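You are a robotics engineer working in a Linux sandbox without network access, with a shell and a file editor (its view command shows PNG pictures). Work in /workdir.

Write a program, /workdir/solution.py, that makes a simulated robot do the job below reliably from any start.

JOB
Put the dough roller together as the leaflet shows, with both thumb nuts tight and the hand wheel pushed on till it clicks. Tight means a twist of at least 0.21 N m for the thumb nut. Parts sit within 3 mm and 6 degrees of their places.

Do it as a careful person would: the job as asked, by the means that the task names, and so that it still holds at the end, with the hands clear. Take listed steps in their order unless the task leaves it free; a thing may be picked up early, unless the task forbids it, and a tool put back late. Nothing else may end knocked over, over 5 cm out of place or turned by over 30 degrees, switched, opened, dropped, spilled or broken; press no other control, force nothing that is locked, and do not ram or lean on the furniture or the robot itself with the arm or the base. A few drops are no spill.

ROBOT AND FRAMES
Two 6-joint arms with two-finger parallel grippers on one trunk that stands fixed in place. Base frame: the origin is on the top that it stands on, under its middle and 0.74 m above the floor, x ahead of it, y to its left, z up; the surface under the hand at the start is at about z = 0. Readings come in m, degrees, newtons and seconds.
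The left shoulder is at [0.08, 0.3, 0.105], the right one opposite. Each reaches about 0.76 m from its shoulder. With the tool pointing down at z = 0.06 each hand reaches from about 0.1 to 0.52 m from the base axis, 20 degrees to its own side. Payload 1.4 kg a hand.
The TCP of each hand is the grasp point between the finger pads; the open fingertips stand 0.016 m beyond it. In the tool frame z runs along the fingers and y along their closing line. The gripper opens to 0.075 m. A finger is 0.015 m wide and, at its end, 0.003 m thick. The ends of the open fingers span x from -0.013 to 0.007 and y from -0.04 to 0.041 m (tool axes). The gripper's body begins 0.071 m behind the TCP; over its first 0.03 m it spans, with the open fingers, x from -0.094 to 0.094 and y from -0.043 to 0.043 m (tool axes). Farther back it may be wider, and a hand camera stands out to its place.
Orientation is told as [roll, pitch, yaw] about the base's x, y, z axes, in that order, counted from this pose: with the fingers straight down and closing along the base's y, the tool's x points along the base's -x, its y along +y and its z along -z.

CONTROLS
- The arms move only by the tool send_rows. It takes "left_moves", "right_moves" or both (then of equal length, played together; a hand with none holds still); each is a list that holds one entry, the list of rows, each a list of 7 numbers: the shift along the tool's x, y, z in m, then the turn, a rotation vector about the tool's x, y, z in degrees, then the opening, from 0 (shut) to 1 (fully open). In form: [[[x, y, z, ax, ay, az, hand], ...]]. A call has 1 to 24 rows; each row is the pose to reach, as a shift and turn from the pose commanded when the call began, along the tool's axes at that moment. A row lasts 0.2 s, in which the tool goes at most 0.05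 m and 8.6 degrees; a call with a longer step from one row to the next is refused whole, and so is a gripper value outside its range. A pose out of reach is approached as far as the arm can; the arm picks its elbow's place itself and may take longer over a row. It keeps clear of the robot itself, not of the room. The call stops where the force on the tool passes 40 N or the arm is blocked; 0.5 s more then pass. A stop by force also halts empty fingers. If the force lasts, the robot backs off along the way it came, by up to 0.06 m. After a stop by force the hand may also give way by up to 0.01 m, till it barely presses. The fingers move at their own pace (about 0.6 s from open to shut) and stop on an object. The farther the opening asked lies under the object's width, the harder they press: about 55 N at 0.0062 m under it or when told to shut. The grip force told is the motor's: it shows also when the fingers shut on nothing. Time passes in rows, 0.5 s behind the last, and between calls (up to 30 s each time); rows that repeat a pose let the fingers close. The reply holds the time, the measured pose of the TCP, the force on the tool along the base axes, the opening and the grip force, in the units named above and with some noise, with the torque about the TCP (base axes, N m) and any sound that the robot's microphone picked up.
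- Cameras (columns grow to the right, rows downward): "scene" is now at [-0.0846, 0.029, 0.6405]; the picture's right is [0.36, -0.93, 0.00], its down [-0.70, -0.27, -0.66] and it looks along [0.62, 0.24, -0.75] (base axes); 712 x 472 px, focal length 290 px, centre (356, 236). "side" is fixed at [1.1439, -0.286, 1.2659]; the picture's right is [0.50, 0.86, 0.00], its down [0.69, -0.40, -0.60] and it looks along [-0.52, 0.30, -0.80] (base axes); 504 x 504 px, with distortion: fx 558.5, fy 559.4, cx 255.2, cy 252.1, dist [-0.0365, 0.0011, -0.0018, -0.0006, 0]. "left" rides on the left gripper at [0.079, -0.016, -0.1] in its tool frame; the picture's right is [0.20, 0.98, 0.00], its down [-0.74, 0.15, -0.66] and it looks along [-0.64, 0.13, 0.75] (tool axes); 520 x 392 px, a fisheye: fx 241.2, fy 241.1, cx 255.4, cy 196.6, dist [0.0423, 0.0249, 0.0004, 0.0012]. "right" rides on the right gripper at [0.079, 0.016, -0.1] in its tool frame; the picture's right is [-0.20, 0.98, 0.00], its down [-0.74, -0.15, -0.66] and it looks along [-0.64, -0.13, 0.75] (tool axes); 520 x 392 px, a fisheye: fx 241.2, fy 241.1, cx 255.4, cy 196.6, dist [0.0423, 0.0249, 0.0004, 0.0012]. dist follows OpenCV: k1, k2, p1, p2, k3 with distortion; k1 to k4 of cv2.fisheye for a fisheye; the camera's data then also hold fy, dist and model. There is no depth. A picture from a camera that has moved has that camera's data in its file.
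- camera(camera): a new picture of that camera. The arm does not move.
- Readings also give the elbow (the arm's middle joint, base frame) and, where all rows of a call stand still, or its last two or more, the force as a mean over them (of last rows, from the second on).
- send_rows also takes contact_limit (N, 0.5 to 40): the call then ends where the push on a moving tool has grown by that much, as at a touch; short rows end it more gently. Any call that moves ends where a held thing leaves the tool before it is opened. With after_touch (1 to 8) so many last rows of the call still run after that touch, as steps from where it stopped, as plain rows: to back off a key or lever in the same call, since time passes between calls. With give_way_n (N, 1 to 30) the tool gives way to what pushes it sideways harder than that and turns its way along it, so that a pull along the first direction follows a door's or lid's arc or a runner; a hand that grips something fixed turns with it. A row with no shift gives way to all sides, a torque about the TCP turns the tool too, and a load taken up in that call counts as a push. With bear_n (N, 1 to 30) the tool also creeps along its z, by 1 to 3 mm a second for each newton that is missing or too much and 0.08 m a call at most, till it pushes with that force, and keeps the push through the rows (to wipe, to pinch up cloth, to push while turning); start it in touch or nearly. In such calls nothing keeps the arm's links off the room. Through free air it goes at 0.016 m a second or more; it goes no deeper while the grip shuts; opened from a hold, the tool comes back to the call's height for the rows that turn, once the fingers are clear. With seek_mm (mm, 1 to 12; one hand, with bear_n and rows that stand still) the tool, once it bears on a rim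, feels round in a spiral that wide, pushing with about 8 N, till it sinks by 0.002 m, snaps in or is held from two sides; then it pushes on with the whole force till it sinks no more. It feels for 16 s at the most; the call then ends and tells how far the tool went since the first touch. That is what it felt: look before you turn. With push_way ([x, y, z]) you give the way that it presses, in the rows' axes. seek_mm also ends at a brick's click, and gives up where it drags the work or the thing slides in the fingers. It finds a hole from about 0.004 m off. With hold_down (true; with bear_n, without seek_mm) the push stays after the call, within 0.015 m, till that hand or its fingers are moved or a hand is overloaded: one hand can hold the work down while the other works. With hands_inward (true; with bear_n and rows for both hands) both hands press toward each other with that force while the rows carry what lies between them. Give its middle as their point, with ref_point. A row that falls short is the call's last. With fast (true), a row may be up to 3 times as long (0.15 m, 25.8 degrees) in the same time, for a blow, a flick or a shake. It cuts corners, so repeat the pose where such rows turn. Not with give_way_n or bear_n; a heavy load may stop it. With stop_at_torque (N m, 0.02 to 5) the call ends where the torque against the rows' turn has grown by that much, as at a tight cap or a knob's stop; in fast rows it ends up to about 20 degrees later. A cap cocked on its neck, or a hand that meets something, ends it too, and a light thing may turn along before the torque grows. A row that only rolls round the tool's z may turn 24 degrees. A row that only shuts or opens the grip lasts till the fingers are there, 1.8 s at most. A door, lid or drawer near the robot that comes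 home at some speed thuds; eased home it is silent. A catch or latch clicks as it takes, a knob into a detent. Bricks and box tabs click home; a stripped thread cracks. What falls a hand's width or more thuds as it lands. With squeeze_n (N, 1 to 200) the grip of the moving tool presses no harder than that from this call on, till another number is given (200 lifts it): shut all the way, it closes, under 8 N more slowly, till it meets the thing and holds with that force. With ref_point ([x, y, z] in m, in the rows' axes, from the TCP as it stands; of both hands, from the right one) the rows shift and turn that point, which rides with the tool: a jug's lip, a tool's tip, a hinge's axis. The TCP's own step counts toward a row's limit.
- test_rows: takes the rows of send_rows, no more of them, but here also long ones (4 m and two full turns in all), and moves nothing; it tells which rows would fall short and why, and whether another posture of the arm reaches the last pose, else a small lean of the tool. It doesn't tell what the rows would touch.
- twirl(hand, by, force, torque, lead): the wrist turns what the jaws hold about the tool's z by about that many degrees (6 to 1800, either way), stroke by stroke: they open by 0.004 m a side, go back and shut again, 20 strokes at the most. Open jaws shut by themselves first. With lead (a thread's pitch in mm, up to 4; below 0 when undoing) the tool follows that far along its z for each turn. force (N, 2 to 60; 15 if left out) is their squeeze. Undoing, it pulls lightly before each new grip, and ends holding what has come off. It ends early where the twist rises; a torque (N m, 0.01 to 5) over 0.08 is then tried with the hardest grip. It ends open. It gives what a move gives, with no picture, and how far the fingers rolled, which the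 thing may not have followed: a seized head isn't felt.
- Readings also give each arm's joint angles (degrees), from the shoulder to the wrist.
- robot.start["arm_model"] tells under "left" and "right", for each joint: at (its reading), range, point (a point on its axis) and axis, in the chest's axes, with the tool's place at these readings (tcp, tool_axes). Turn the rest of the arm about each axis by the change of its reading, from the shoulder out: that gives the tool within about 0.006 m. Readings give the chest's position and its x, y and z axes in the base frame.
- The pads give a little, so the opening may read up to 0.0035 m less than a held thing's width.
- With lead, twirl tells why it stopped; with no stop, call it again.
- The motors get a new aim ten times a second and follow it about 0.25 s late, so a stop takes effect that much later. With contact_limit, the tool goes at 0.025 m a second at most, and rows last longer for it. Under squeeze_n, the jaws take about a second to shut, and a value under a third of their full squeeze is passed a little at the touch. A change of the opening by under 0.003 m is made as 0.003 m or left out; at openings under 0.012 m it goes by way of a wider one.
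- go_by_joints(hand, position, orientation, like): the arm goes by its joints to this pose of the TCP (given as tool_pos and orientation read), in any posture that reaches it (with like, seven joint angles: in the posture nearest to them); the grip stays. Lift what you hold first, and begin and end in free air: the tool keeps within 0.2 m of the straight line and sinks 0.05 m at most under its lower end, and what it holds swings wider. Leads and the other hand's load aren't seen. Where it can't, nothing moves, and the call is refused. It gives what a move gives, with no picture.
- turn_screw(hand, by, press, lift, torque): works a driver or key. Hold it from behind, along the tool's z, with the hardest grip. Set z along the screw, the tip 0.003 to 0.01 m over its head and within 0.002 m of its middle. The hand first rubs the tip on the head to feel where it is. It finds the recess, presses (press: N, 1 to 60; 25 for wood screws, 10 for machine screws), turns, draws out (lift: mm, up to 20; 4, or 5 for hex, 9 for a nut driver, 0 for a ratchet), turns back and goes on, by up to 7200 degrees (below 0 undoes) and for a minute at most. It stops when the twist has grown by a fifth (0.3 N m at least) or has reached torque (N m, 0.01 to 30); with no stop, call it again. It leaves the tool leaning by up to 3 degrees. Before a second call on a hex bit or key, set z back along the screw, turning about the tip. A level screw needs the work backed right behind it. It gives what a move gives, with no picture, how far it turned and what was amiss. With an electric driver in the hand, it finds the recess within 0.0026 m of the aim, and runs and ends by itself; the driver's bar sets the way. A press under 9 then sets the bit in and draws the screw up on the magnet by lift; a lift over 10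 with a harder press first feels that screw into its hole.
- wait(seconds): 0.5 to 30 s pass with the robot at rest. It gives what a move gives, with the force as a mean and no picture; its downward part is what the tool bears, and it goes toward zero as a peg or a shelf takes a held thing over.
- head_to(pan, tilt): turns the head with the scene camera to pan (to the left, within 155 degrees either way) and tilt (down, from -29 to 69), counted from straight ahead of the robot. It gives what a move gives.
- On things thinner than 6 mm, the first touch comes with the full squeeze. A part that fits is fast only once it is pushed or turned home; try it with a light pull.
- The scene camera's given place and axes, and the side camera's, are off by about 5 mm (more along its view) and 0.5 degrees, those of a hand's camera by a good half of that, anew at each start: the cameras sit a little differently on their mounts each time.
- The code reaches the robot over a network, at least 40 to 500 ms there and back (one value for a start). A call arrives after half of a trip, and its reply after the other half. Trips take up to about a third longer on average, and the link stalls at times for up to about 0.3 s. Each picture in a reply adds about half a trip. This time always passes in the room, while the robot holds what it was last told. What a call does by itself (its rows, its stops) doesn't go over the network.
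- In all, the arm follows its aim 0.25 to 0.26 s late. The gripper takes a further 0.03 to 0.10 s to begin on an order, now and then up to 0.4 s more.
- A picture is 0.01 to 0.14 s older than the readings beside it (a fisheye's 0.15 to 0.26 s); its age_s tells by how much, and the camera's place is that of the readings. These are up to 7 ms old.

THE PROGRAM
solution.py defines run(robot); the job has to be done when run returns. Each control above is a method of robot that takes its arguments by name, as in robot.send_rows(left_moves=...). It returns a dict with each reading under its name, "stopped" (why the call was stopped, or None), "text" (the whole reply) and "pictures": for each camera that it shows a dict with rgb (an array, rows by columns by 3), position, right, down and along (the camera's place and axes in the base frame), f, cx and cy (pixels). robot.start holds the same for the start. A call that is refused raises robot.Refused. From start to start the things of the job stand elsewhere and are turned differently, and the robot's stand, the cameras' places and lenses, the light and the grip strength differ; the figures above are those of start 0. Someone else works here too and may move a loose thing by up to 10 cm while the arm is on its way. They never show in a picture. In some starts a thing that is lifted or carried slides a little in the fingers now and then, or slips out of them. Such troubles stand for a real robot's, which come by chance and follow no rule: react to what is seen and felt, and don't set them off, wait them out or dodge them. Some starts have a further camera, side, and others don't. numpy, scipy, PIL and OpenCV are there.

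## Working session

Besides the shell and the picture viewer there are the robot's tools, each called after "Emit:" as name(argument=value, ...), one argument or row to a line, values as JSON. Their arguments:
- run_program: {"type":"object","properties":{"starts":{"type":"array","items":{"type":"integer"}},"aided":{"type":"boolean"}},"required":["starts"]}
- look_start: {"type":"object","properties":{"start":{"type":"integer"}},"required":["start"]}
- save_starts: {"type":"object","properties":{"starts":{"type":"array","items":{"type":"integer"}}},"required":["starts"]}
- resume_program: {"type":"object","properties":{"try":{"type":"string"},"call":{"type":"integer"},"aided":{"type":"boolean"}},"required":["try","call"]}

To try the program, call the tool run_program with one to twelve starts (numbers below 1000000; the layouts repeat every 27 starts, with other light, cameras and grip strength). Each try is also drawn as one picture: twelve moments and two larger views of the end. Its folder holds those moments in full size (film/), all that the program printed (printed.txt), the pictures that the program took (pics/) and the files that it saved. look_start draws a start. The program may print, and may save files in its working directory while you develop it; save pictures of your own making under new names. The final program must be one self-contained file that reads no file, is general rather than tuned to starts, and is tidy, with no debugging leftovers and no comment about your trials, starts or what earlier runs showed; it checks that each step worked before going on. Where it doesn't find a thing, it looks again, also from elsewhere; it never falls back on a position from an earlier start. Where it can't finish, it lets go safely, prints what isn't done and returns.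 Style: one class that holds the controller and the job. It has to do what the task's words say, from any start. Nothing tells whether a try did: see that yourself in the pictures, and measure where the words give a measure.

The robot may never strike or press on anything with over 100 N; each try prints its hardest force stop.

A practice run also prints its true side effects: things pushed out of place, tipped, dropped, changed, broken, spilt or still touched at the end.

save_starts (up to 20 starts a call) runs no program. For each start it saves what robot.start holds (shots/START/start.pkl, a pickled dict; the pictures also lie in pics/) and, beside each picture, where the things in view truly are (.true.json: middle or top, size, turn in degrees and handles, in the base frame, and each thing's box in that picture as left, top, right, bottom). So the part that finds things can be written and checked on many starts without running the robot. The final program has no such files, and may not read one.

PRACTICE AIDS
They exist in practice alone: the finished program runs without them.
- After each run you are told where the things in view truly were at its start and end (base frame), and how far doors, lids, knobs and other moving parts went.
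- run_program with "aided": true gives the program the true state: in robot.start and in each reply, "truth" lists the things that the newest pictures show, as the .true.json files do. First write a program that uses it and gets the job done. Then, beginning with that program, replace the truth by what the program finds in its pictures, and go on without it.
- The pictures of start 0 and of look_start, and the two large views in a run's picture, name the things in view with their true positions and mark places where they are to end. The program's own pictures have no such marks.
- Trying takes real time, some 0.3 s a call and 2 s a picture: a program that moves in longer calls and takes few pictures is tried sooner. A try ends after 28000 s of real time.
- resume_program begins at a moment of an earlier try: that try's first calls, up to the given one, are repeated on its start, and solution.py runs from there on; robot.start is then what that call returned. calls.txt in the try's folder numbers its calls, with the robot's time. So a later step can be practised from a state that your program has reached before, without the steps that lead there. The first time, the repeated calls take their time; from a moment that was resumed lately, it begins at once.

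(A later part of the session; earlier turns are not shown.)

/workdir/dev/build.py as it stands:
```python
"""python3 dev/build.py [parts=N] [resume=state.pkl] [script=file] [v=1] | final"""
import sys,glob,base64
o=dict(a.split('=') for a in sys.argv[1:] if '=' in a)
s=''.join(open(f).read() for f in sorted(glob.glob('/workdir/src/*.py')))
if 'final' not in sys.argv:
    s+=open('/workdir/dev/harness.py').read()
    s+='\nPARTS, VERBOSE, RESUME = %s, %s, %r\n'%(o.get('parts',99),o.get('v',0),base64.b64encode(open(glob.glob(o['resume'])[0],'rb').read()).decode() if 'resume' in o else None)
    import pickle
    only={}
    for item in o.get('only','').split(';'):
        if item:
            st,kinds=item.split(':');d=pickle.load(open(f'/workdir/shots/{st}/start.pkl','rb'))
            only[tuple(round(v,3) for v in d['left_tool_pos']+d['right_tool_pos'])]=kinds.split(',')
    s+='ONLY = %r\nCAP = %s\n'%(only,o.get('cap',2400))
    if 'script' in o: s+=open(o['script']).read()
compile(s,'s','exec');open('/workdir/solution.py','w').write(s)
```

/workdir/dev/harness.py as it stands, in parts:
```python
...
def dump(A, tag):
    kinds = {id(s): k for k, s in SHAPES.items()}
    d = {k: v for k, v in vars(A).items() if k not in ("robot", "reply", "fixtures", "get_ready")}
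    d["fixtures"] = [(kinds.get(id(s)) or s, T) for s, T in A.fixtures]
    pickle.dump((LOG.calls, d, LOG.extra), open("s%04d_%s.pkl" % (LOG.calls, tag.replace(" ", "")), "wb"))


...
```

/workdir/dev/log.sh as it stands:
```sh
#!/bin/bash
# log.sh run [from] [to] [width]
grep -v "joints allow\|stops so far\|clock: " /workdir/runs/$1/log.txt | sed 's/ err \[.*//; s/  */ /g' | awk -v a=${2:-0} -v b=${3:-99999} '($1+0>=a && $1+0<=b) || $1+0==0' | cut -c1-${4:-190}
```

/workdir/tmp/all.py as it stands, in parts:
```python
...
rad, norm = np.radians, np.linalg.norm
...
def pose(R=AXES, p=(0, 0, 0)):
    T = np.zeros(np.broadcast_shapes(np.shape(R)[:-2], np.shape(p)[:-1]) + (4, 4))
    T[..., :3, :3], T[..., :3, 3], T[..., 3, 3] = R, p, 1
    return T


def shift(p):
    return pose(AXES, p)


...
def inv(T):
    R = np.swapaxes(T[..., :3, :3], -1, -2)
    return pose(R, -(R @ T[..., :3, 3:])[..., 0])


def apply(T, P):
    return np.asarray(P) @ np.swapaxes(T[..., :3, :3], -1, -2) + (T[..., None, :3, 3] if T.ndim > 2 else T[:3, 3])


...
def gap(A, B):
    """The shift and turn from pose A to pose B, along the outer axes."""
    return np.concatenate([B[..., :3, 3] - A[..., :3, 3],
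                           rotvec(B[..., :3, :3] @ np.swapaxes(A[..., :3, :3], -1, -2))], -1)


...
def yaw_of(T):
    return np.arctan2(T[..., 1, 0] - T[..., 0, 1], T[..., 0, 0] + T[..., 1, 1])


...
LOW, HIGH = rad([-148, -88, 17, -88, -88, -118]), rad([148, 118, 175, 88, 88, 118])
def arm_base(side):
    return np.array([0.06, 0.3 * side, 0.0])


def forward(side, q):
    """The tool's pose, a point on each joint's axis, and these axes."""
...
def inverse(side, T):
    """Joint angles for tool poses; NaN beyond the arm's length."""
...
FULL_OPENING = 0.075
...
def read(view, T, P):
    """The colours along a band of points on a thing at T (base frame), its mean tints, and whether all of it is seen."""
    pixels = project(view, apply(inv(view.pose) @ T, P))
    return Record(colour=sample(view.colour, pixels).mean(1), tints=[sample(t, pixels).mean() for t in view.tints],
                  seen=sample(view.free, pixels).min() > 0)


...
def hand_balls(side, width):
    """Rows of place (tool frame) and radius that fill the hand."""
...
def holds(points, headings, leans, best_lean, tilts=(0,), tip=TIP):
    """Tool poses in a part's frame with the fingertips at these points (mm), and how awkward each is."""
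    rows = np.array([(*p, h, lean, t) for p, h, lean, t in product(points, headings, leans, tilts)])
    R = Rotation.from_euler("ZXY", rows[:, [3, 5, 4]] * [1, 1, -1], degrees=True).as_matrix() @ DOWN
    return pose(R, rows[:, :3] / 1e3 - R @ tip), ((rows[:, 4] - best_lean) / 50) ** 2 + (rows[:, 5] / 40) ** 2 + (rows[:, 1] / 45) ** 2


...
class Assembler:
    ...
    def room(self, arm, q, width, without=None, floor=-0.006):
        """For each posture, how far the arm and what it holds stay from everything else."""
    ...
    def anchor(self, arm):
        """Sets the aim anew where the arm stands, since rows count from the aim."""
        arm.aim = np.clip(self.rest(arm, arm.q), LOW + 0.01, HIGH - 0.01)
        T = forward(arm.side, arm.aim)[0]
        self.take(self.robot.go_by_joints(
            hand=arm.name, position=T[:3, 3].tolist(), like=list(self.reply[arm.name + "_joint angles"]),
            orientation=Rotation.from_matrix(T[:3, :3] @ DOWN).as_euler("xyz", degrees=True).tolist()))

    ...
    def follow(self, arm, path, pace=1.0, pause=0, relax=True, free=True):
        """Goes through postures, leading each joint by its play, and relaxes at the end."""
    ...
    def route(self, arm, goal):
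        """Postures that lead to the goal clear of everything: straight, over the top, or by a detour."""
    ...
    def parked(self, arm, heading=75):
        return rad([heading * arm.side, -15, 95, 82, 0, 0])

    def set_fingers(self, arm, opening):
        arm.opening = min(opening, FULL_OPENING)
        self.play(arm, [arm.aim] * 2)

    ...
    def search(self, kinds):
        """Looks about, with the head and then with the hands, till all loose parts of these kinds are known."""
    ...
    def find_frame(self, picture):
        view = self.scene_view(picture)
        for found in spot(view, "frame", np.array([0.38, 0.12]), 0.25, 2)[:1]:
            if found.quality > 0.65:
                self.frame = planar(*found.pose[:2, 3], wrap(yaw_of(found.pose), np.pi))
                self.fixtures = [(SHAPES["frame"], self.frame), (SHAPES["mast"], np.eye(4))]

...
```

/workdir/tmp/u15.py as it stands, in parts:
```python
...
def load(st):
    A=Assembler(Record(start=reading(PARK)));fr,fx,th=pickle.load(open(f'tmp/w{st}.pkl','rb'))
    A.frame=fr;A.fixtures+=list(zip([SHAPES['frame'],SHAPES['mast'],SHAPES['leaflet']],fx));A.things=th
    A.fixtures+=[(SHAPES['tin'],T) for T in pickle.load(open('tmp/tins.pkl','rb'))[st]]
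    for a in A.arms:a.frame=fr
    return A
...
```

```bash
cd /workdir; dev/log.sh 025_start8 150 260 170 | grep -v "sight" | head -90; cat dev/fake.py; cat tmp/u15.py
```

```text
 0 only ['bridge', 'nut']
 150 turned F [-8. -4. -0.] w 31.0 17.5 [0.11, 0.14, 0.11] [ 0.57 1.4 -1.96 2. -1.19 1.55]
 154 inspect nut q [0.87 0.72 0.37] n 54 [-0.17 -0.05 1.98 0.9 -0.88 -0. ]
 154 trim False [ 0.23 0.21 0.64 -0.07 -0.07 0.04] -> [ 0.23 0.21 0.64 -0.07 -0.07 0.04]
 156 turned F [-10. -4. -1.] w 31.0 16.3 [0.13, 0.19, 0.07] [ 0.4 1.54 -2.37 2.19 -1.19 1.5 ]
 160 inspect nut q [0.87 0.7 0.36] n 55 [-0.36 0.08 1.48 1.03 -0.49 0. ]
 160 trim False [-0.67 -0.4 -1.12 -0.02 -0.02 0.12] -> [-0.67 -0.4 -1.12 -0.02 -0.02 0.12]
 162 turned F [-11. -3. -2.] w 30.5 14.9 [0.07, 0.03, 0.09] [ 0.51 1.32 -1.7 1.8 -1.13 1.41]
 166 inspect nut q [0.86 0.67 0.47] n 53 [ 0.07 -0.06 1.24 0.97 -0.59 0. ]
 166 trim False [ 0.54 -0.14 -0.82 -0.04 0.29 -0. ] -> [ 0.54 -0.14 -0.82 -0.04 0.29 -0. ]
 168 turned F [-10. -3. 0.] w 31.2 22.2 [0.18, 0.18, 0.08] [ 0.51 1.53 -2.01 2.11 -1.42 2.04]
 172 inspect nut q [0.83 0.69 0.27] n 50 [-0.13 -0.04 0.54 0.72 -0.68 -0. ]
 172 trim False [-0.56 0.08 -0.3 0.08 0.01 -0.04] -> [-0.56 0.08 -0.3 0.08 0.01 -0.04]
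 174 turned F [-11. -5. -0.] w 30.5 15.4 [0.17, -0.01, 0.27] [ 0.68 1.18 -1.71 1.97 -0.36 1.43]
 178 inspect nut q [0.81 0.63 0.79] n 50 [ 0.09 -0.06 0.7 0.92 -0.4 0. ]
 178 trim False [-0.61 -0.44 -1.47 -0.1 -0.27 -0.01] -> [-0.61 -0.44 -1.47 -0.1 -0.27 -0.01]
 179 step yaw 52.7 F [ 2. -1. -0.] w 30.7 55.5 [0.14, 0.11, -0.03] [-0.07 -0.39 0.21 -0.29 -0.16 -0.31]
 180 step yaw 52.4 F [ 9. -9. 7.] w 30.7 56.1 [0.37, 0.48, 0.47] [ 0.12 -1.61 1.35 -1.8 -1.49 1.48]
 181 step yaw 51.3 F [ 8. -7. 6.] w 30.7 55.9 [0.16, 0.0, 0.36] [ 0.16 -1.72 1.47 -2. -1.64 1.92]
 182 step yaw 50.1 F [ 8. -8. 5.] w 30.7 55.5 [0.13, 0.08, 0.52] [ 0.26 -1.64 1.25 -1.85 -1.98 2.27]
 183 step yaw 48.7 F [ 6. -7. 5.] w 30.7 56.3 [0.11, -0.08, 0.43] [ 0.36 -1.33 0.64 -1.24 -2.22 2.28]
 184 step yaw 47.4 F [ 8. -7. 5.] w 30.7 55.7 [0.13, 0.05, 0.51] [ 0.26 -1.49 0.97 -1.56 -2.05 2.45]
 185 step yaw 46.0 F [ 7. -7. 6.] w 30.7 56.2 [0.12, 0.12, 0.55] [ 0.18 -1.54 1.06 -1.58 -1.94 2.53]
 185 tighten 0.42000000000000004
 185 turned F [ 7. -7. 6.] w 30.7 56.2 [0.12, 0.12, 0.55] [ 0.18 -1.54 1.06 -1.58 -1.94 2.53]
 188 ===== nut [ 28.3 -116. 145. ] clock 421.0 real 697
 188 pick right nut at [ 313.33 -311.09 1.16] yaw -3 merit -0.20 z [ 0.47 0.17 -0.87] stop None
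 188 route left 1 to [ 75. -15. 95. 82. 0. 0.]
 189 route right 1 to [ -7. -22. 137. 39. 12. -23.]
 192 trim False [ 1.7 1.21 1.84 0.05 -0.81 -0.07] -> [ 1.7 1.21 1.84 0.05 -0.81 -0.07]
 194 trim True [ 3.19 -0.13 1.65 -0.1 -0.64 -0.02] -> [ 0.9 0.1 1.05 -0.09 -0.11 0.17]
 196 picked True F [ 1. -2. -0.] w 30.2
 196 put_in
 196 route right 1 to [ 37. 40. 32. 81. -12. 20.]
 198 held True q 0.72 n 41 [-1.49 -0.82 1.14 0.92 0.63 -1.24]
 200 held True q 0.65 n 36 [ 0.11 0.24 -0.19 -0.19 0.01 0.05]
 203 trim True [ 0.49 -10.26 3.68 0.1 -0.06 -0.3 ] -> [-1.16 1.37 2.97 3.12 0.99 0.64]
 204 held True q 0.73 n 41 [ 0.47 0.03 -0.42 -0.1 0.35 0.07]
 207 trim True [-0.86 1.52 3.42 3.03 0.62 0.62] -> [ 1.69 -0.33 0.23 2.19 0.69 1.25]
 208 held True q 0.63 n 35 [ 0.36 0.12 -0.42 -0.1 0.24 0.03]
 211 trim True [ 1.07 1.26 -0.16 2.17 0.42 1.46] -> [-0.67 0.76 -0.61 2.05 0.62 0.71]
 211 let_down from [-2.45 -1.47 20.8 -1.62 -1.22 -0.7 ]
 214 held True q 0.71 n 41 [ 0.22 0.04 -0.35 -0.12 0.03 0.07]
 214 let_down False at [ 0.45 0.37 13.47 -1.63 -0.86 -0.31] F [-7. -6. -6.] w 30.2
 216 held True q 0.62 n 36 [ 0.04 0.05 -0.17 -0.05 -0.23 0.02]
 217 trim True [-0.22 2.3 -0.66 0.73 -0.7 -0.02] -> [-0.31 0.07 -0.81 0.03 -0.77 0.06]
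 218 held True q 0.60 n 34 [ 0.07 0.1 -0.14 -0.11 -0.01 0.05]
 218 trim False [-0.26 -0.11 -1. -0.11 -0.73 0.05] -> [-0.26 -0.11 -1. -0.11 -0.73 0.05]
 218 let_down from [-1.34 -0.78 21.19 0.55 0.13 -0.05]
 221 held True q 0.64 n 36 [ 0.15 0.01 -0.14 -0.07 -0.12 0.05]
 221 let_down True at [-0.13 0.45 8.41 -0.5 1.17 0.98] F [-7. -3. -4.] w 30.2
 221 let_go
 225 put True
 226 inspect nut q [0.81 0.24 0.38] n 48 [-0.04 0.21 7.92 -0.89 0.42 -0. ]
 226 stroke left 112.0 [ 0.67 0.22 -0.71]
 226 stroke right 133.0 [-0.16 0.75 -0.64]
 226 route right 1 to [ 22. 40. 39. 84. 48. -67.]
 230 inspect nut q [0.85 0.86 0.85] n 56 [-0.11 -0.07 7.06 -1.15 -0.21 -0. ]
 230 trim False [-0.83 0.1 1.74 0.25 -0.22 -0.26] -> [-0.83 0.1 1.74 0.25 -0.22 -0.26]
 233 turned F [ -5. -12. -3.] w 31.0 16.0 [-0.02, 0.25, 0.12] [ 0.53 0.79 -1.69 1.71 -2.23 1.31]
 238 inspect nut q [0.66 0.74 0.45] n 44 [-0.16 -0.1 7.38 1.16 -0.05 0. ]
 239 trim True [ 3.5 -0.59 -7.23 -0.55 0.67 -0.39] -> [ 1.56 -0.01 -2.22 0.05 0.68 -0.26]
 242 turned F [-2. -5. 0.] w 30.5 16.2 [-0.11, 0.17, 0.09] [ 0.24 1.4 -1.25 1.34 -1.61 1.96]
 247 inspect nut q [0.62 0.82 0.63] n 54 [-0.11 -0.01 5.6 -2.8 -0.5 -0. ]
 248 trim True [-0. 0.1 -4.62 -0.09 0.05 0.16] -> [-0.11 0.41 -5.12 -0.09 0.11 0.14]
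 251 turned F [ -6. -10. 0.] w 30.5 14.5 [-0.03, 0.09, 0.09] [ 0.11 1.19 0.24 0.23 -1.04 1.73]
 256 inspect nut q [0.89 0.88 0.48] n 59 [-0.23 -0.06 5.42 -2.33 -0.29 0. ]
 256 trim False [ 0.71 -0.69 -2.36 0. 0.14 0.02] -> [ 0.71 -0.69 -2.36 0. 0.14 0.02]
 259 turned F [ -7. -11. -0.] w 30.5 13.7 [-0.03, 0.15, 0.11] [ 0.11 1.71 -1.13 1.21 -0.93 1.34]
exec(open('/workdir/dev/lib.py').read())
def reading(qs):
    d={'stopped':None}
    for (n,side),q in zip((('left',1),('right',-1)),qs):
        T=forward(side,q)[0];d[n+'_tool_pos']=T[:3,3];d[n+'_orientation']=Rotation.from_matrix(T[:3,:3]@DOWN).as_euler('xyz',degrees=True);d[n+'_width']=.075
    return d
PARK=[rad([135,10,75,70,0,0]),rad([-60,-10,85,70,0,0])]
def world(st):
    A=Assembler(Record(start=reading(PARK)));ps=[picture(f) for f in scenes(st)[-3:]]
    f=A.find_frame(ps[0]);vs=[A.scene_view(p) for p in ps];l=A.find_leaflet(vs[0])
    for v in (vs[1],vs[0],vs[2]): A.survey(v)
    return A,vs,f,l
def campose(p): return pose(rot(rotvec(np.array([p['right'],p['down'],p['along']]).T)),p['position'])
def replay010():
    d=pickle.load(open('/workdir/shots/0/start.pkl','rb'));A=Assembler(Record(start=d));A.find_frame(d['pictures']['scene'])
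    for arm in A.arms:
        arm.told=inv(forward(arm.side,arm.q)[0])@campose(d['pictures'][arm.name]);arm.mount=find_mount(view_of(d['pictures'][arm.name]),arm.side,.075)[0]
    return A
def shot(A,path,width):
    p=picture(path);arm=A.arms['right' in path];arm.q=inverse(arm.side,campose(p)@inv(arm.told));arm.width=width
    A.robot=Record(camera=lambda camera:{'pictures':{camera:p}});return arm,A.look(arm)
def state(f):
    A=Assembler(Record(start=reading(PARK)));n,d,extra=pickle.load(open(glob.glob(f)[0],'rb'))
    d["fixtures"] = [(SHAPES[s] if isinstance(s, str) else s, T) for s, T in d["fixtures"]];vars(A).update(d);return A,extra
exec(open('dev/fake.py').read())
def load(st):
    A=Assembler(Record(start=reading(PARK)));fr,fx,th=pickle.load(open(f'tmp/w{st}.pkl','rb'))
    A.frame=fr;A.fixtures+=list(zip([SHAPES['frame'],SHAPES['mast'],SHAPES['leaflet']],fx));A.things=th
    A.fixtures+=[(SHAPES['tin'],T) for T in pickle.load(open('tmp/tins.pkl','rb'))[st]]
    for a in A.arms:a.frame=fr
    return A
def desc(p):
    z=p.grasp[:3,2];sk=np.degrees(norm(gap(p.grasp,p.tool)[3:]));y=apply(p.grasp,TIP)[1]*1e3
    return ('k%d'%sk if sk>1 else '')+('y%d'%round(y) if abs(y)>1 else '')
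if __name__=='__main__':
  for st in map(int,sys.argv[1:]):
    A=load(st);t0=time.time();out=[]
    for kind,seats in STEPS:
        for seat in seats:
            txt=kind[:3]+':'
            for k in range(4):
                things=[t for t in A.things if t.kind==kind]
                gives=[A.giving(a,things[0] if things else Record(kind=kind),seat) for a in A.arms]
                if not things: txt+='?%.1f'%max(g.max() for _,g in gives);A.fitted.append(Record(kind=kind,pose=A.frame@seat));break
                p=max((A.plan(t,gives) for t in things),key=lambda p:p.merit)
                txt+=p.arm.name[0].upper()+'%.1f'%-p.merit
                if not np.isfinite(p.merit): txt+='!!!(give%.1f take%.1f)'%(max(g.max() for _,g in gives),max(A.taking(a,p.thing,p.thing.pose)[0].max() for a in A.arms))
                else: txt+=desc(p)
                if p.stop is not None: p.thing.pose=p.stop;txt+='>';continue
                A.forget(p.thing);p.thing.pose=A.frame@seat;A.fitted.append(p.thing);break
            out.append(txt)
    print(st,'%.0fs'%(time.time()-t0),' '.join(out),flush=True)
```

```bash
cd /workdir; dev/log.sh 025_start26 0 140 230 | grep -v "sight\|held" | head -70; cat tmp/p7.py
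```

```text
 0 only ['bearing', 'drive', 'wheel']
 4 tins []
 4 search ['bearing', 'drive roller']
 4 route left 1 to [ 75. -15. 95. 82. 0. 0.]
 5 route right 1 to [-130. 20. 62. 80. 0. 0.]
 6 route left 1 to [145. 45. 25. 80. 0. 0.]
 9 tins [array([ 697., -518.])]
 9 known drive(335,335) wheel(280,-232) plate(282,-91) plate(227,-403) bridg(444,535) block(129,-54) cap(185,-235) beari(335,-341) cap(190,-183) beari(126,-226) nut(544,-8) nut(13,-134)
 11 tins [array([ 697., -518.]), array([ 441., -559.])]
 11 known drive(335,335) wheel(280,-232) plate(282,-91) plate(227,-403) bridg(444,535) block(129,-54) cap(185,-235) beari(335,-341) cap(190,-183) beari(126,-226) nut(544,-8) nut(13,-134) block(-26,-344)
 11 route left 1 to [-80. 45. 25. 80. 0. 0.]
 15 tins [array([ 697., -518.]), array([ 441., -559.])]
 15 known drive(335,335) wheel(280,-232) plate(282,-91) plate(227,-403) bridg(444,535) block(129,-54) cap(185,-235) beari(335,-341) cap(190,-183) beari(126,-226) nut(544,-8) nut(13,-134) block(-26,-344) upper(332,418)
 15 missing {}
 15 ===== bearing [ 0. 116. 47.7] clock 43.4 real 57
 15 pick right bearing at [ 335.31 -341.3 -3.6 ] yaw -35 merit -2.09 z [ 0.09 0. -1. ] stop [0.16 0.1 ]
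 15 route left 1 to [ 75. -15. 95. 82. 0. 0.]
 17 route right 2 to [-11. 4. 112. 58. -4. 22.]
 21 trim False [ 0.76 0.57 1.79 0.04 -0.38 -0.32] -> [ 0.76 0.57 1.79 0.04 -0.38 -0.32]
 22 trim False [ 2.14 -1.1 0.01 -0.06 -0.21 -0.04] -> [ 2.14 -1.1 0.01 -0.06 -0.21 -0.04]
 24 picked True F [ 0. -1. -2.] w 25.1
 24 put_down
 24 route right 2 to [77. 36. 70. 68. -3. 8.]
 29 let_go
 32 pick left bearing at [158.83 101.18 0. ] yaw 68 merit -0.59 z [-0.26 0. -0.97] stop None
 32 route right 2 to [-75. -15. 95. 82. 0. 0.]
 34 route left 2 to [-66. -15. 128. 54. -12. 40.]
 38 trim False [ 0.02 -1.1 2.21 -0.44 -0.27 -0.39] -> [ 0.02 -1.1 2.21 -0.44 -0.27 -0.39]
 39 trim False [-0.6 -1.38 0.06 -0.16 -0.07 -0.18] -> [-0.6 -1.38 0.06 -0.16 -0.07 -0.18]
 41 picked True F [ 0. 0. -1.] w 25.0
 41 put_in
 41 route left 1 to [-19. 5. 83. 75. 1. -10.]
 46 trim True [ 1.96 0.65 2.93 -0.26 -1.04 0.05] -> [-0.16 0.37 2.22 -0.47 -0.5 -0.02]
 47 trim False [-0.51 0.13 2.47 -0.48 -0.59 -0.12] -> [-0.51 0.13 2.47 -0.48 -0.59 -0.12]
 47 let_down from [-0.1 0.4 91.72 0.09 -0.52 0.11]
 50 let_down True at [-0.77 0.49 19.17 0.27 0.52 -0.18] F [ 4. -2. 0.] w 25.0
 50 let_go
 54 put True
 55 inspect bearing q [0.93 0.76 0.66 0.66 0.59 0.38 0.28 0.24 0.38 0.37 0.32 0.28 0.34 0.31 0.26 0.25] n 86 [-0.06 0.14 -0.47 1.08 -0.32 0.02]
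 55 ===== bearing [ 0. -116. 47.7] clock 139.1 real 201
 55 pick left bearing at [ 126.02 -226.21 -1.97] yaw 77 merit -2.91 z [-0.71 0. -0.71] stop None
 55 route left 2 to [-77. 32. 83. 26. -29. 27.]
 59 REACH ["left hand out of reach, approached as far as the arm can: row 2 (row 2: the arm would meet the robot's body; short by 0.013 m and 1.0 degrees)"]
 61 REACH ["left hand out of reach, approached as far as the arm can: row 5 (row 5: the arm would meet the robot's body; short by 0.015 m and 1.0 degrees)"]
 63 REACH ["left hand out of reach, approached as far as the arm can: row 5 (row 5: the arm would meet the robot's body; short by 0.02 m and 2.0 degrees)"]
 64 trim True [ -4.74 -5.35 -27.93 -0.02 0.75 -0.96] -> [-12.42 -2.63 -26.9 0.52 0.74 -1.9 ]
 65 REACH ["left hand out of reach, approached as far as the arm can: row 2 (row 2: the arm would meet the robot's body; short by 0.015 m and 1.0 degrees)"]
 67 REACH ["left hand out of reach, approached as far as the arm can: row 4 (row 4: the arm would meet the robot's body; short by 0.003 m and 1.0 degrees)"]
 69 REACH ["left hand out of reach, approached as far as the arm can: row 2 (row 2: the arm would meet the robot's body; short by 0.048 m and 4.0 degrees)"]
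 70 trim True [-11.87 -3.57 -44.7 0.44 0.55 -1.78] -> [-12.85 -3.62 -44.21 0.36 0.89 -1.96]
 73 picked False F [ 1. -3. 1.] w 74.6
 73 pick right bearing at [ 123.3 -233.24 4.12] yaw 76 merit -3.76 z [-0.5 0. -0.87] stop None
 73 route left 2 to [ 75. -15. 95. 82. 0. 0.]
 75 route right 1 to [ 58. -1. 129. 80. -4. -4.]
 76 STOPPED send_rows stopped in row 20 (right hand): the arm was blocked (arm near the robot's body); the commanded pose is now the measured one
 76 REACH ["right hand out of reach, approached as far as the arm can: row 19 (row 19: the arm would meet the robot's body; short by 0.007 m and 4.0 degrees)"]
 79 REACH ["right hand out of reach, approached as far as the arm can: row 2 (row 2: the arm would meet the robot's body; short by 0.013 m and 4.0 degrees)"]
 81 REACH ["right hand out of reach, approached as far as the arm can: row 2 (row 2: the arm would meet the robot's body; short by 0.014 m and 4.0 degrees)"]
 83 REACH ["right hand out of reach, approached as far as the arm can: row 5 (row 5: the arm would meet the robot's body; short by 0.012 m and 4.0 degrees)"]
 84 trim True [-12.87 16.19 -33. -1.53 1.64 10.82] -> [-12.47 14.74 -31.31 -1.61 1.35 9.97]
 85 REACH ["right hand out of reach, approached as far as the arm can: row 2 (row 2: the arm would meet the robot's body; short by 0.021 m and 3.0 degrees)"]
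 87 REACH ["right hand out of reach, approached as far as the arm can: row 2 (row 2: the arm would meet the robot's body; short by 0.027 m and 4.0 degrees)"]
 89 REACH ["right hand out of reach, approached as far as the arm can: row 2 (row 2: the arm would meet the robot's body; short by 0.026 m and 4.0 degrees)"]
 90 trim True [-12.27 14.56 -51.31 -1.61 1.35 9.87] -> [-12.27 14.49 -51.22 -1.52 1.29 9.77]
 93 picked False F [ 3. 0. -0.] w 75.0
 93 pick right bearing at [ 126. -223.89 3.8 ] yaw 77 merit -3.75 z [-0.42 0. -0.91] stop None
 93 route right 1 to [ 68. -4. 129. 78. -6. -10.]
 94 REACH ["right hand out of reach, approached as far as the arm can: row 5 (row 5: the arm would meet the robot's body; short by 0.012 m and 7.0 degrees)"]
 97 REACH ["right hand out of reach, approached as far as the arm can: row 2 (row 2: the arm would meet the robot's body; short by 0.01 m and 2.0 degrees)"]
 99 REACH ["right hand out of reach, approached as far as the arm can: row 2 (row 2: the arm would meet the robot's body; short by 0.022 m and 6.0 degrees)"]
exec(open('dev/fake.py').read())
from scipy.optimize import least_squares
D=pickle.load(open('tmp/probe.pkl','rb'));hb=hand_balls(1,.045);R=hb[:,3]
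B=[];C=[]
for cfg,T,bad,why,short in D:
    if not why or 'body' not in why or bad[0]==1: continue
    k=bad[0]-1;out=unit((T[k-1]-T[k])[:3,3]);b=shift(out*min(short,.0139)*.75)@T[k]
    r=norm((b[:3,3]-arm_base(1))[:2])
    P=apply(b,hb[:,:3]);L=link_balls(forward(1,inverse(1,b))[1])
    if min((norm(P[:,:2],axis=1)-R).min(),(norm(L[:,:2],axis=1)-L[:,3]).min())<.08: continue
    B.append(b);C.append((*cfg,r))
B=np.array(B);C=np.array(C);q=inverse(1,B);print(len(B))
P=apply(B,hb[:,:3])-arm_base(1)
_,pts,_=forward(1,q);s=np.linspace(0,1,15)[:,None];L=pts[:,1,None]*(1-s)+pts[:,2,None]*s-arm_base(1)
up=(norm(P[:,:,None]-L[:,None],axis=-1)-R[:,None]).min((1,2))
def parts(p):
    d=np.abs(P)-[.036,.1,p[0]];a=(norm(np.maximum(d,0),axis=-1)-R).min(1)-p[1]
    b=(np.hypot(norm(P[...,:2],axis=-1),np.maximum(P[...,2]-p[2],0))-R).min(1)-p[3]
    c=(norm(P-(pts[:,1]-arm_base(1))[:,None],axis=-1)-R).min(1)-p[5]
    return np.array([a,b,up-p[4],c])
for x0 in ([.01,.03,.07,.065,.05,.06],[.0,.04,.03,.07,.05,.07]):
  r=least_squares(lambda p:parts(p).min(0),x0,loss='soft_l1',f_scale=.005,bounds=([-.01,0,0,0,0,0],[.06,.08,.2,.12,.1,.12]));e=parts(r.x).min(0)
  print(r.x,'rms %.1f'%(1e3*e.std()),np.percentile(e*1e3,[1,10,50,90,99]).round(0),np.bincount(parts(r.x).argmin(0)))
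w=parts(r.x).argmin(0)
for k in range(4): print(k,(w==k).sum(),np.percentile(e[w==k]*1e3,[5,25,50,75,95]).round(0) if (w==k).any() else '')
for k in np.argsort(e)[np.r_[0:8,-14:0]]:print(C[k,:6].round(2),(parts(r.x)[:,k]*1e3).round(), np.degrees(q[k]).round(0))
```

```bash
cd /workdir; cat > tmp/v1.py <<'E'
exec(open('tmp/u15.py').read().split("if __name__")[0])
for st in range(27):
    A=load(st);o=[]
    for t in A.things:
        for s in (1,-1):
            d=np.abs(t.pose[:2,3]-arm_base(s)[:2])-[.036,.1];d=norm(np.maximum(d,0))
            if d<.085:o.append('%s %s d%d (%d,%d) yaw%d'%(t.kind,'LR'[s<0],d*1e3,*(t.pose[:2,3]-arm_base(s)[:2])*1e3,np.degrees(yaw_of(t.pose))))
    print(st,len(A.things),'; '.join(o))
E
python3 tmp/v1.py; ls tmp/p*.py; cat tmp/p5.py 2>/dev/null | head -50; grep -n "test_rows" -r tmp/*.py dev/*.py | head
```

```text
0 12 block L d56 (92,-104) yaw-44
1 14 block R d71 (102,124) yaw85
2 11 block L d84 (116,-126) yaw-20; bearing L d42 (78,-70) yaw-59
3 14 
4 14 bearing R d80 (111,127) yaw81
5 11 
6 13 
7 14 block R d54 (90,64) yaw53
8 14 
9 13 
10 13 block R d63 (86,138) yaw-37
11 11 
12 11 
13 14 block R d50 (86,104) yaw-87
14 12 block R d76 (110,114) yaw62
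15 14 
16 13 block R d54 (87,120) yaw-71
17 13 cap R d75 (111,105) yaw19
18 14 
19 13 bearing L d33 (7,-133) yaw80; nut R d36 (-45,135) yaw-2; nut R d77 (113,45) yaw-2; cap R d25 (52,119) yaw-52
20 14 
21 14 
22 12 
23 14 plate L d71 (107,-88) yaw-1; block R d81 (117,68) yaw63
24 12 block R d84 (120,17) yaw-38
25 14 nut R d54 (90,55) yaw-2
26 14 block R d52 (-88,-42) yaw70; bearing R d31 (67,72) yaw76; nut R d64 (-44,163) yaw-2
tmp/p1.py
tmp/p2.py
tmp/p3.py
tmp/p4.py
tmp/p5.py
tmp/p6.py
tmp/p7.py
exec(open('tmp/p4.py').read().split("rep('capsule'")[0])
keep=hb[:,0]<0.025;P0,R0=P,R
P,R=P0[:,keep],R0[keep]
rep('no camera',cyl,[.06,.08,0,0])
def gen(p):
    S=p[2:].reshape(-1,4);Q=apply(B,S[:,:3])-arm_base(1)
    return (np.hypot(norm(Q[...,:2],axis=-1),np.maximum(Q[...,2]-p[1],0))-S[:,3]).min(1)-.08
rep('gen3',gen,[0,.1,0,0,-.08,.05,0,0,0,.02,.08,0,-.11,.02])
rep('gen4',gen,[0,.1,0,.03,-.08,.03,0,-.03,-.08,.03,0,0,0,.02,.08,0,-.11,.02,-.06,0,-.08,.03])
for rc in (-.04,-.02,0):
    P=P0;R=np.where(keep,R0,R0+rc);rep('cam%.2f'%rc,cyl,[.06,.08,0,0])
P,R=P0[:,keep],R0[keep]
x,e=rep('no camera',cyl,[.06,.08,0,0])
for k in np.argsort(e)[np.r_[0:10,-14:0]]:print(C[k,:6].round(2),round(e[k]*1e3), np.degrees(q[k]).round(0))
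```

```bash
cd /workdir; cat > dev/probe2.py <<'E'

def run(robot):
    import re
    A = Assembler(robot); rnd = np.random.default_rng(int(1e4*robot.start["left_tool_pos"][0])); out = []; t0 = time.time()
    A.find_frame(robot.start["pictures"]["scene"])
    for arm in A.arms:
        A.anchor(arm); A.follow(arm, A.route(arm, A.parked(arm, 0)))
    A.follow(A.arms[1], [A.parked(A.arms[1])])
    arm = A.arms[0]
    A.follow(arm, [A.parked(arm, -40)])
    for opening in (0.03, 0.06):
        A.set_fingers(arm, opening); n = 0
        while n < 260:
            s = rnd.choice([1, -1]); p = rnd.uniform([-0.02, -0.16], [0.1, 0.16]); d = norm(np.maximum(np.abs(p) - [.036, .1], 0))
            if not 0.003 < d < 0.055: continue
            p = arm_base(s)[:2] + p
            T = holds([(p[0] * 1e3, p[1] * 1e3, 4)], [rnd.uniform(-180, 180)], [rnd.uniform(-30, 55)], 0)[0][0]
            Ts = shift(np.outer(np.r_[0.11, np.arange(22, -1, -1) * 0.003], Z)) @ T
            q = inverse(1, Ts)
            if not (np.nan_to_num(np.minimum(q - LOW, HIGH - q), nan=-1).min() > 0.03): continue
            if A.room(arm, q[1], opening) < 0.0: continue
            steps = gap(np.eye(4), inv(forward(1, arm.aim)[0]) @ Ts)
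            moves = np.column_stack([steps[:, :3], np.degrees(steps[:, 3:]), [opening / FULL_OPENING] * len(steps)])
            try: text = robot.test_rows(left_moves=[moves.tolist()])["text"]
            except robot.Refused as e: text = "refused " + str(e)
            out.append((s, opening, Ts, text)); n += 1
            if n < 4: print(text)
    pickle.dump(out, open("probe.pkl", "wb")); print(time.time() - t0)
E
python3 dev/build.py script=dev/probe2.py
```

```text
(no output)
```

Emit:
run_program(
  starts=[0,3,5],
)

```text
start 0: the program ran to its end; ended at 132 s after 528 calls; force stops 0; side effects: none; picture: runs/026_start0/film.png
truly, at the start (base frame, m): 
truly, at the end (base frame, m): 
left hand would fall short: row 20, 21, 22, 23, 24 (row 20: the arm would meet the robot's body; short by 0.004 m and 0.0 degrees; no clear posture reaches the last pose from here; it does with the tool turned by [-1.0, 11.0, -10.0] degrees about the base axes)
left hand would fall short: row 1 (row 1: joint 4 at its end (1 is at the shoulder); short by 0.21 m and 56.0 degrees; another posture of the arm reaches the last pose)
left hand would fall short: row 10, 11, 12, 13, 14, 15, 16, 17, 18, 19, 20, 21, 22, 23, 24 (row 10: the arm would meet the robot's body; short by 0.005 m and 0.0 degrees; no clear posture reaches the last pose from here)
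every row is in reach
every row is in reach
every row is in reach
286.1057357788086

start 3: the program ran to its end; ended at 77 s after 528 calls; force stops 0; side effects: none; picture: runs/026_start3/film.png
truly, at the start (base frame, m): 
truly, at the end (base frame, m): 
left hand would fall short: row 1 (row 1: joint 4 at its end (1 is at the shoulder); short by 0.17 m and 69.0 degrees; another posture of the arm reaches the last pose)
left hand would fall short: row 1, 2, 3, 4, 5, 6, 7, 8, 9, 10, 11, 12, 13, 14, 15, 16, 17, 18, 19, 20, 21, 22, 23, 24 (row 1: joint 4 at its end (1 is at the shoulder); short by 0.209 m and 113.0 degrees; another posture of the arm reaches the last pose)
left hand would fall short: row 1, 2, 3, 4, 5, 6, 7, 8, 9, 10, 11, 12, 13, 14, 15, 16, 17, 18, 19, 20, 21, 22, 23, 24 (row 1: joint 4 at its end (1 is at the shoulder); short by 0.266 m and 128.0 degrees; no clear posture reaches the last pose from here; it does with the tool turned by [-14.0, -5.0, 3.0] degrees about the base axes)
left hand would fall short: row 13, 14, 15, 16, 17, 18, 19, 20, 21, 22, 23, 24 (row 13: the arm would meet the robot's body; short by 0.004 m and 0.0 degrees; no clear posture reaches the last pose from here; it does with the tool turned by [12.0, -6.0, 6.0] degrees about the base axes)
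left hand would fall short: row 1 (row 1: joint 4 at its end (1 is at the shoulder); short by 0.118 m and 67.0 degrees; another posture of the arm reaches the last pose)
left hand would fall short: row 1, 2, 3 (row 1: joint 4 at its end (1 is at the shoulder); short by 0.239 m and 38.0 degrees; another posture of the arm reaches the last pose)
212.4879972934723

start 5: the program ran to its end; ended at 87 s after 528 calls; force stops 0; side effects: none; picture: runs/026_start5/film.png
truly, at the start (base frame, m): 
truly, at the end (base frame, m): 
left hand would fall short: row 6, 7, 8, 9, 10, 11, 12, 13, 14, 15, 16, 17, 18, 19, 20, 21, 22, 23, 24 (row 6: the arm would meet the robot's body; short by 0.005 m and 0.0 degrees; no clear posture reaches the last pose from here; it does with the tool turned by [-7.0, 13.0, 3.0] degrees about the base axes)
left hand would fall short: row 19, 20, 21, 22, 23, 24 (row 19: the arm would meet the robot's body; short by 0.004 m and 0.0 degrees; no clear posture reaches the last pose from here; it does with the tool turned by [-2.0, 15.0, -1.0] degrees about the base axes)
left hand would fall short: row 5, 6, 7, 8, 9, 10, 11, 12, 13, 14, 15, 16, 17, 18, 19, 20, 21, 22, 23, 24 (row 5: the arm would meet the robot's body; short by 0.004 m and 0.0 degrees; no clear posture reaches the last pose from here)
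left hand would fall short: row 2, 3, 4, 5, 6, 7, 8, 9, 10, 11, 12, 13, 14, 15, 16, 17, 18, 19, 20, 21, 22, 23, 24 (row 2: the arm would meet the robot's body; short by 0.026 m and 0.0 degrees; no clear posture reaches the last pose from here)
left hand would fall short: row 6, 7, 8, 9, 10, 11, 12, 13, 14, 15, 16, 17, 18, 19, 20, 21, 22, 23, 24 (row 6: the arm would meet the robot's body; short by 0.006 m and 0.0 degrees; no clear posture reaches the last pose from here)
left hand would fall short: row 1 (row 1: joint 4 at its end (1 is at the shoulder); short by 0.21 m and 104.0 degrees; another posture of the arm reaches the last pose)
227.93482518196106
```

```bash
cd /workdir; cat > tmp/p8.py <<'E'
exec(open('dev/fake.py').read())
import re
D=sum([pickle.load(open(f,'rb')) for f in glob.glob('runs/026_start*/probe.pkl')],[])
B=[];OK=[]
for s,o,Ts,text in D:
    m=re.search(r"\(row (\d+): ([^;]*); short by ([\d.]+) m",text)
    if 'every row' in text: OK.append((s,o,Ts[-1]));continue
    if not m: continue
    k=int(m[1])-1
    if 'body' in m[2] and k>=2 and float(m[3])<.008: B.append((s,o,shift(float(m[3])*Z)@Ts[k]))
print(len(D),len(B),len(OK))
pickle.dump((B,OK),open('tmp/probe2.pkl','wb'))
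rows=[]
for s,o,T in B:
    hb=hand_balls(1,o);P=apply(T,hb[:,:3])-arm_base(s)
    d=norm(np.maximum(np.abs(P)-[.036,.1,.02],0),axis=1)-hb[:,3];k=d.argmin()
    rows.append((s,o*1e3,d[k]*1e3,*(P[k]*1e3),*hb[k]*1e3))
rows=np.array(rows)
for s in (1,-1):
  for o in (30,60):
    r=rows[(rows[:,0]==s)&(rows[:,1]==o)];print(s,o,len(r),np.percentile(r[:,2],[5,25,50,75,95]).round(0))
print(rows[rows[:,0]==-1][:50].round(0))
E
python3 tmp/p8.py
```

```text
1560 604 408
1 30 248 [12. 25. 35. 40. 49.]
1 60 284 [12. 23. 39. 40. 55.]
-1 30 30 [ 7. 14. 33. 39. 40.]
-1 60 42 [12. 21. 36. 39. 41.]
[[ -1.  30.  18.  56.  73.  23.   5. -17.   4.   2.]
 [ -1.  30.  14.  53.  91.  23.   4. -18.  -6.   3.]
 [ -1.  30.  28.  62.  77.  38.   3. -19. -13.   4.]
 [ -1.  30.  37.  23. 112.  57.   5. -17.  14.   2.]
 [ -1.  30.  26.  63.  70.  37.   2. -20. -22.   6.]
 [ -1.  30.   9.  38. 105.  29.  -6. -17.  14.   2.]
 [ -1.  60.  37.  24. 112.  57.   5.  32.  14.   2.]
 [ -1.  60.  39.  26.  80.  61.   5. -32.  14.   2.]
 [ -1.  60.  40.  15.  90.  62.   5. -32.  14.   2.]
 [ -1.  60.  39.  20.  82.  61.   5. -32.  14.   2.]
 [ -1.  60.  18.  53.  61.  31.   5. -32.  14.   2.]
 [ -1.  60.  40.  -2. 103.  62.  -6. -32.  14.   2.]
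 [ -1.  60.   7.  45. 102.  20.   5. -32.   4.   2.]
 [ -1.  60.  40.  17.  93.  62.   5. -32.  14.   2.]
 [ -1.  60.  40.   8. 111.  61.  -6. -32.  14.   2.]
 [ -1.  60.  21.  10. 121.  30.  -6. -32.  14.   2.]
 [ -1.  60.  37.  14. 122.  52.   5. -32.  14.   2.]
 [ -1.  60.  36.  40.  98.  57.   5.  32.  14.   2.]
 [ -1.  60.  38.  40.  92.  59.   5.  32.  14.   2.]
 [ -1.  60.  30.  45.  94.  51.   5. -32.  14.   2.]
 [ -1.  60.  28.  32. 110.  48.  -4. -32.  14.   2.]
 [ -1.  60.  41.   3. 109.  62.  -6. -32.  14.   2.]
 [ -1.  60.  20.  -1. 121.  26.   3.  32.  14.   2.]
 [ -1.  60.  35.  22. 117.  52.   5.  32.  14.   2.]
 [ -1.  60.  39.  26. 101.  61.   5.  32.  14.   2.]
 [ -1.  30.  40.  17. 109.  61.   5.  17.  14.   2.]
 [ -1.  30.  14.  52. 103.  20. -14. -17.   4.   2.]
 [ -1.  30.  39.  27. 100.  61.  -6. -17.  14.   2.]
 [ -1.  30.  39.  24.  99.  61.   5.  17.  14.   2.]
 [ -1.  30.  13.  44. 101.  32.  -4. -17.  14.   2.]
 [ -1.  30.   5.  43.  95.  19.  -4. -17.  14.   2.]
 [ -1.  30.  40.  13.  97.  62.  -6. -17.  14.   2.]
 [ -1.  30.   5.  43.  99.  21.  -6.  17.  14.   2.]
 [ -1.  30.  40.  20. 115.  59.  -6. -17.  14.   2.]
 [ -1.  30.  40.  28.  92.  62.   5. -17.  14.   2.]
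 [ -1.  30.  12.  50.  95.  19. -10. -17.   9.   2.]
 [ -1.  30.  14.  52. 100.  20. -14. -17.   4.   2.]
 [ -1.  60.  37.  32. 113.  56.   5. -32.  14.   2.]
 [ -1.  60.  17.  55.  90.  23.   5. -32.   9.   2.]
 [ -1.  60.   9.  48. 102.  25.   3. -34. -13.   4.]
 [ -1.  60.  30.  41. 105.  51.   5. -32.  14.   2.]
 [ -1.  60.  34.  37. 111.  55.   5.  32.  14.   2.]
 [ -1.  60.  39.  13.  91.  61.   5.  32.  14.   2.]
 [ -1.  60.  41.  14. 113.  61.  -6. -32.  14.   2.]
 [ -1.  60.  41.   2. 112.  61.   5.  32.  14.   2.]
 [ -1.  60.  40.  24. 102.  62.   5. -32.  14.   2.]
 [ -1.  60.  37.  38.  99.  59.   5. -32.  14.   2.]
 [ -1.  60.  39.   9.  81.  61.  -6. -32.  14.   2.]
 [ -1.  30.  37.  40.  94.  59.   5.  17.  14.   2.]
 [ -1.  30.  41.  30.  92.  63.   5. -17.  14.   2.]]
```

```bash
cd /workdir; cat > tmp/p9.py <<'E'
exec(open('dev/fake.py').read())
from scipy.optimize import least_squares
B,OK=pickle.load(open('tmp/probe2.pkl','rb'))
def prep(B):
    P=np.array([apply(T,hand_balls(1,o)[:,:3])-arm_base(s) for s,o,T in B]);return P
hb=hand_balls(1,.03);R=hb[:,3];P=prep(B);Q=prep(OK);own=np.array([s==1 for s,_,_ in B])
def caps(P,p): return np.sqrt(P[...,0]**2+np.maximum(np.abs(P[...,1])-p[0],0)**2+(P[...,2]-p[1])**2)-p[2]
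def rbox(P,p): return norm(np.maximum(np.abs(P)-p[:3],0),axis=-1)+np.minimum((np.abs(P)-p[:3]).max(-1),0)-p[3]
def col(P,p): return np.hypot(norm(P[...,:2],axis=-1),np.maximum(P[...,2]-p[0],0))-p[1]
def sph(P,p): return norm(P-[0,0,p[0]],axis=-1)-p[1]
for name,f,x0 in (('caps+col',lambda P,p:[caps(P,p[:3]),col(P,p[3:])],[.07,.01,.05,.1,.06]),('box+col',lambda P,p:[rbox(P,p[:4]),col(P,p[4:])],[.03,.1,.04,.02,.1,.06]),('box+sph',lambda P,p:[rbox(P,p[:4]),sph(P,p[4:])],[.03,.1,.04,.02,.1,.06])):
    g=lambda P,p:(np.array(f(P,p))-R).min(2)
    r=least_squares(lambda p:np.r_[g(P,p).min(0),np.minimum(g(Q,p).min(0),0)],x0,loss='soft_l1',f_scale=.002)
    e=g(P,r.x);print(name,(r.x*1e3).round(1),np.bincount(e.argmin(0)))
    for k in (0,1):
        for o in (0,1):
            m=(e.argmin(0)==k)&(own==o)
            if m.any():print('  ',k,o,m.sum(),np.percentile(e.min(0)[m]*1e3,[2,10,25,50,75,90,98]).round(1))
    print('   ok',np.percentile(g(Q,r.x).min(0)*1e3,[1,3,10,25]).round(1))
d=rbox(P,r.x[:4])-R;k=d.argmin(1);C=P[np.arange(len(P)),k]*1e3;m=e.argmin(0)==0
im=np.full((500,1300,3),255,np.uint8)
for c,kk in zip(C[m],k[m]):
    colr=(0,0,255) if hb[kk,2]>.012 else (0,160,0) if hb[kk,2]>-.01 else (255,0,0)
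    if abs(c[1])<100: cv2.circle(im,(int(abs(c[0])*4)+10,490-int(c[2]*4)),2,colr,-1)
    if abs(c[0])<30: cv2.circle(im,(int(abs(c[1])*4)+250,490-int(c[2]*4)),2,colr,-1)
    if c[2]<45: cv2.circle(im,(int(abs(c[0])*4)+900,490-int(abs(c[1])*3.5)),2,colr,-1)
cv2.imwrite('tmp/m.png',im)
E
python3 tmp/p9.py
```

```text
caps+col [ 71.   25.5  51.3 132.5  50.2] [476 128]
   0 0 70 [-11.7  -7.7  -2.9  -0.7   2.4   3.1   3.8]
   0 1 406 [-10.4  -5.5  -2.2   0.5   2.2   3.3   7.7]
   1 0 2 [0.8 1.  1.5 2.3 3.  3.5 3.8]
   1 1 126 [-11.2  -7.9  -3.3  -0.2   4.3   8.7  16. ]
   ok [-4.3 -3.1  0.4  4.5]
box+col [ 16.6  90.7  38.6  25.9 130.3  51.6] [468 136]
   0 0 69 [-6.1 -4.6 -2.9  0.6  2.2  3.6  5.7]
   0 1 399 [-4.9 -3.5 -1.8  0.2  2.3  4.2  7.6]
   1 0 3 [0.2 0.6 1.3 2.4 3.  3.3 3.5]
   1 1 133 [-11.8  -8.2  -3.3  -0.1   4.2  11.6  15.6]
   ok [-5.8 -3.1 -0.3  3.8]
box+sph [ 17.3  92.   39.6  24.4 128.4  52.9] [461 143]
   0 0 68 [-6.1 -4.2 -3.   0.4  2.1  3.8  5.6]
   0 1 393 [-4.6 -3.5 -1.8  0.2  2.4  4.   6.9]
   1 0 4 [-0.4  0.   0.7  1.7  3.3  5.2  6.2]
   1 1 139 [-12.2  -8.7  -3.5  -0.    5.5  11.5  14.5]
   ok [-5.7 -3.3 -0.3  3.7]
```

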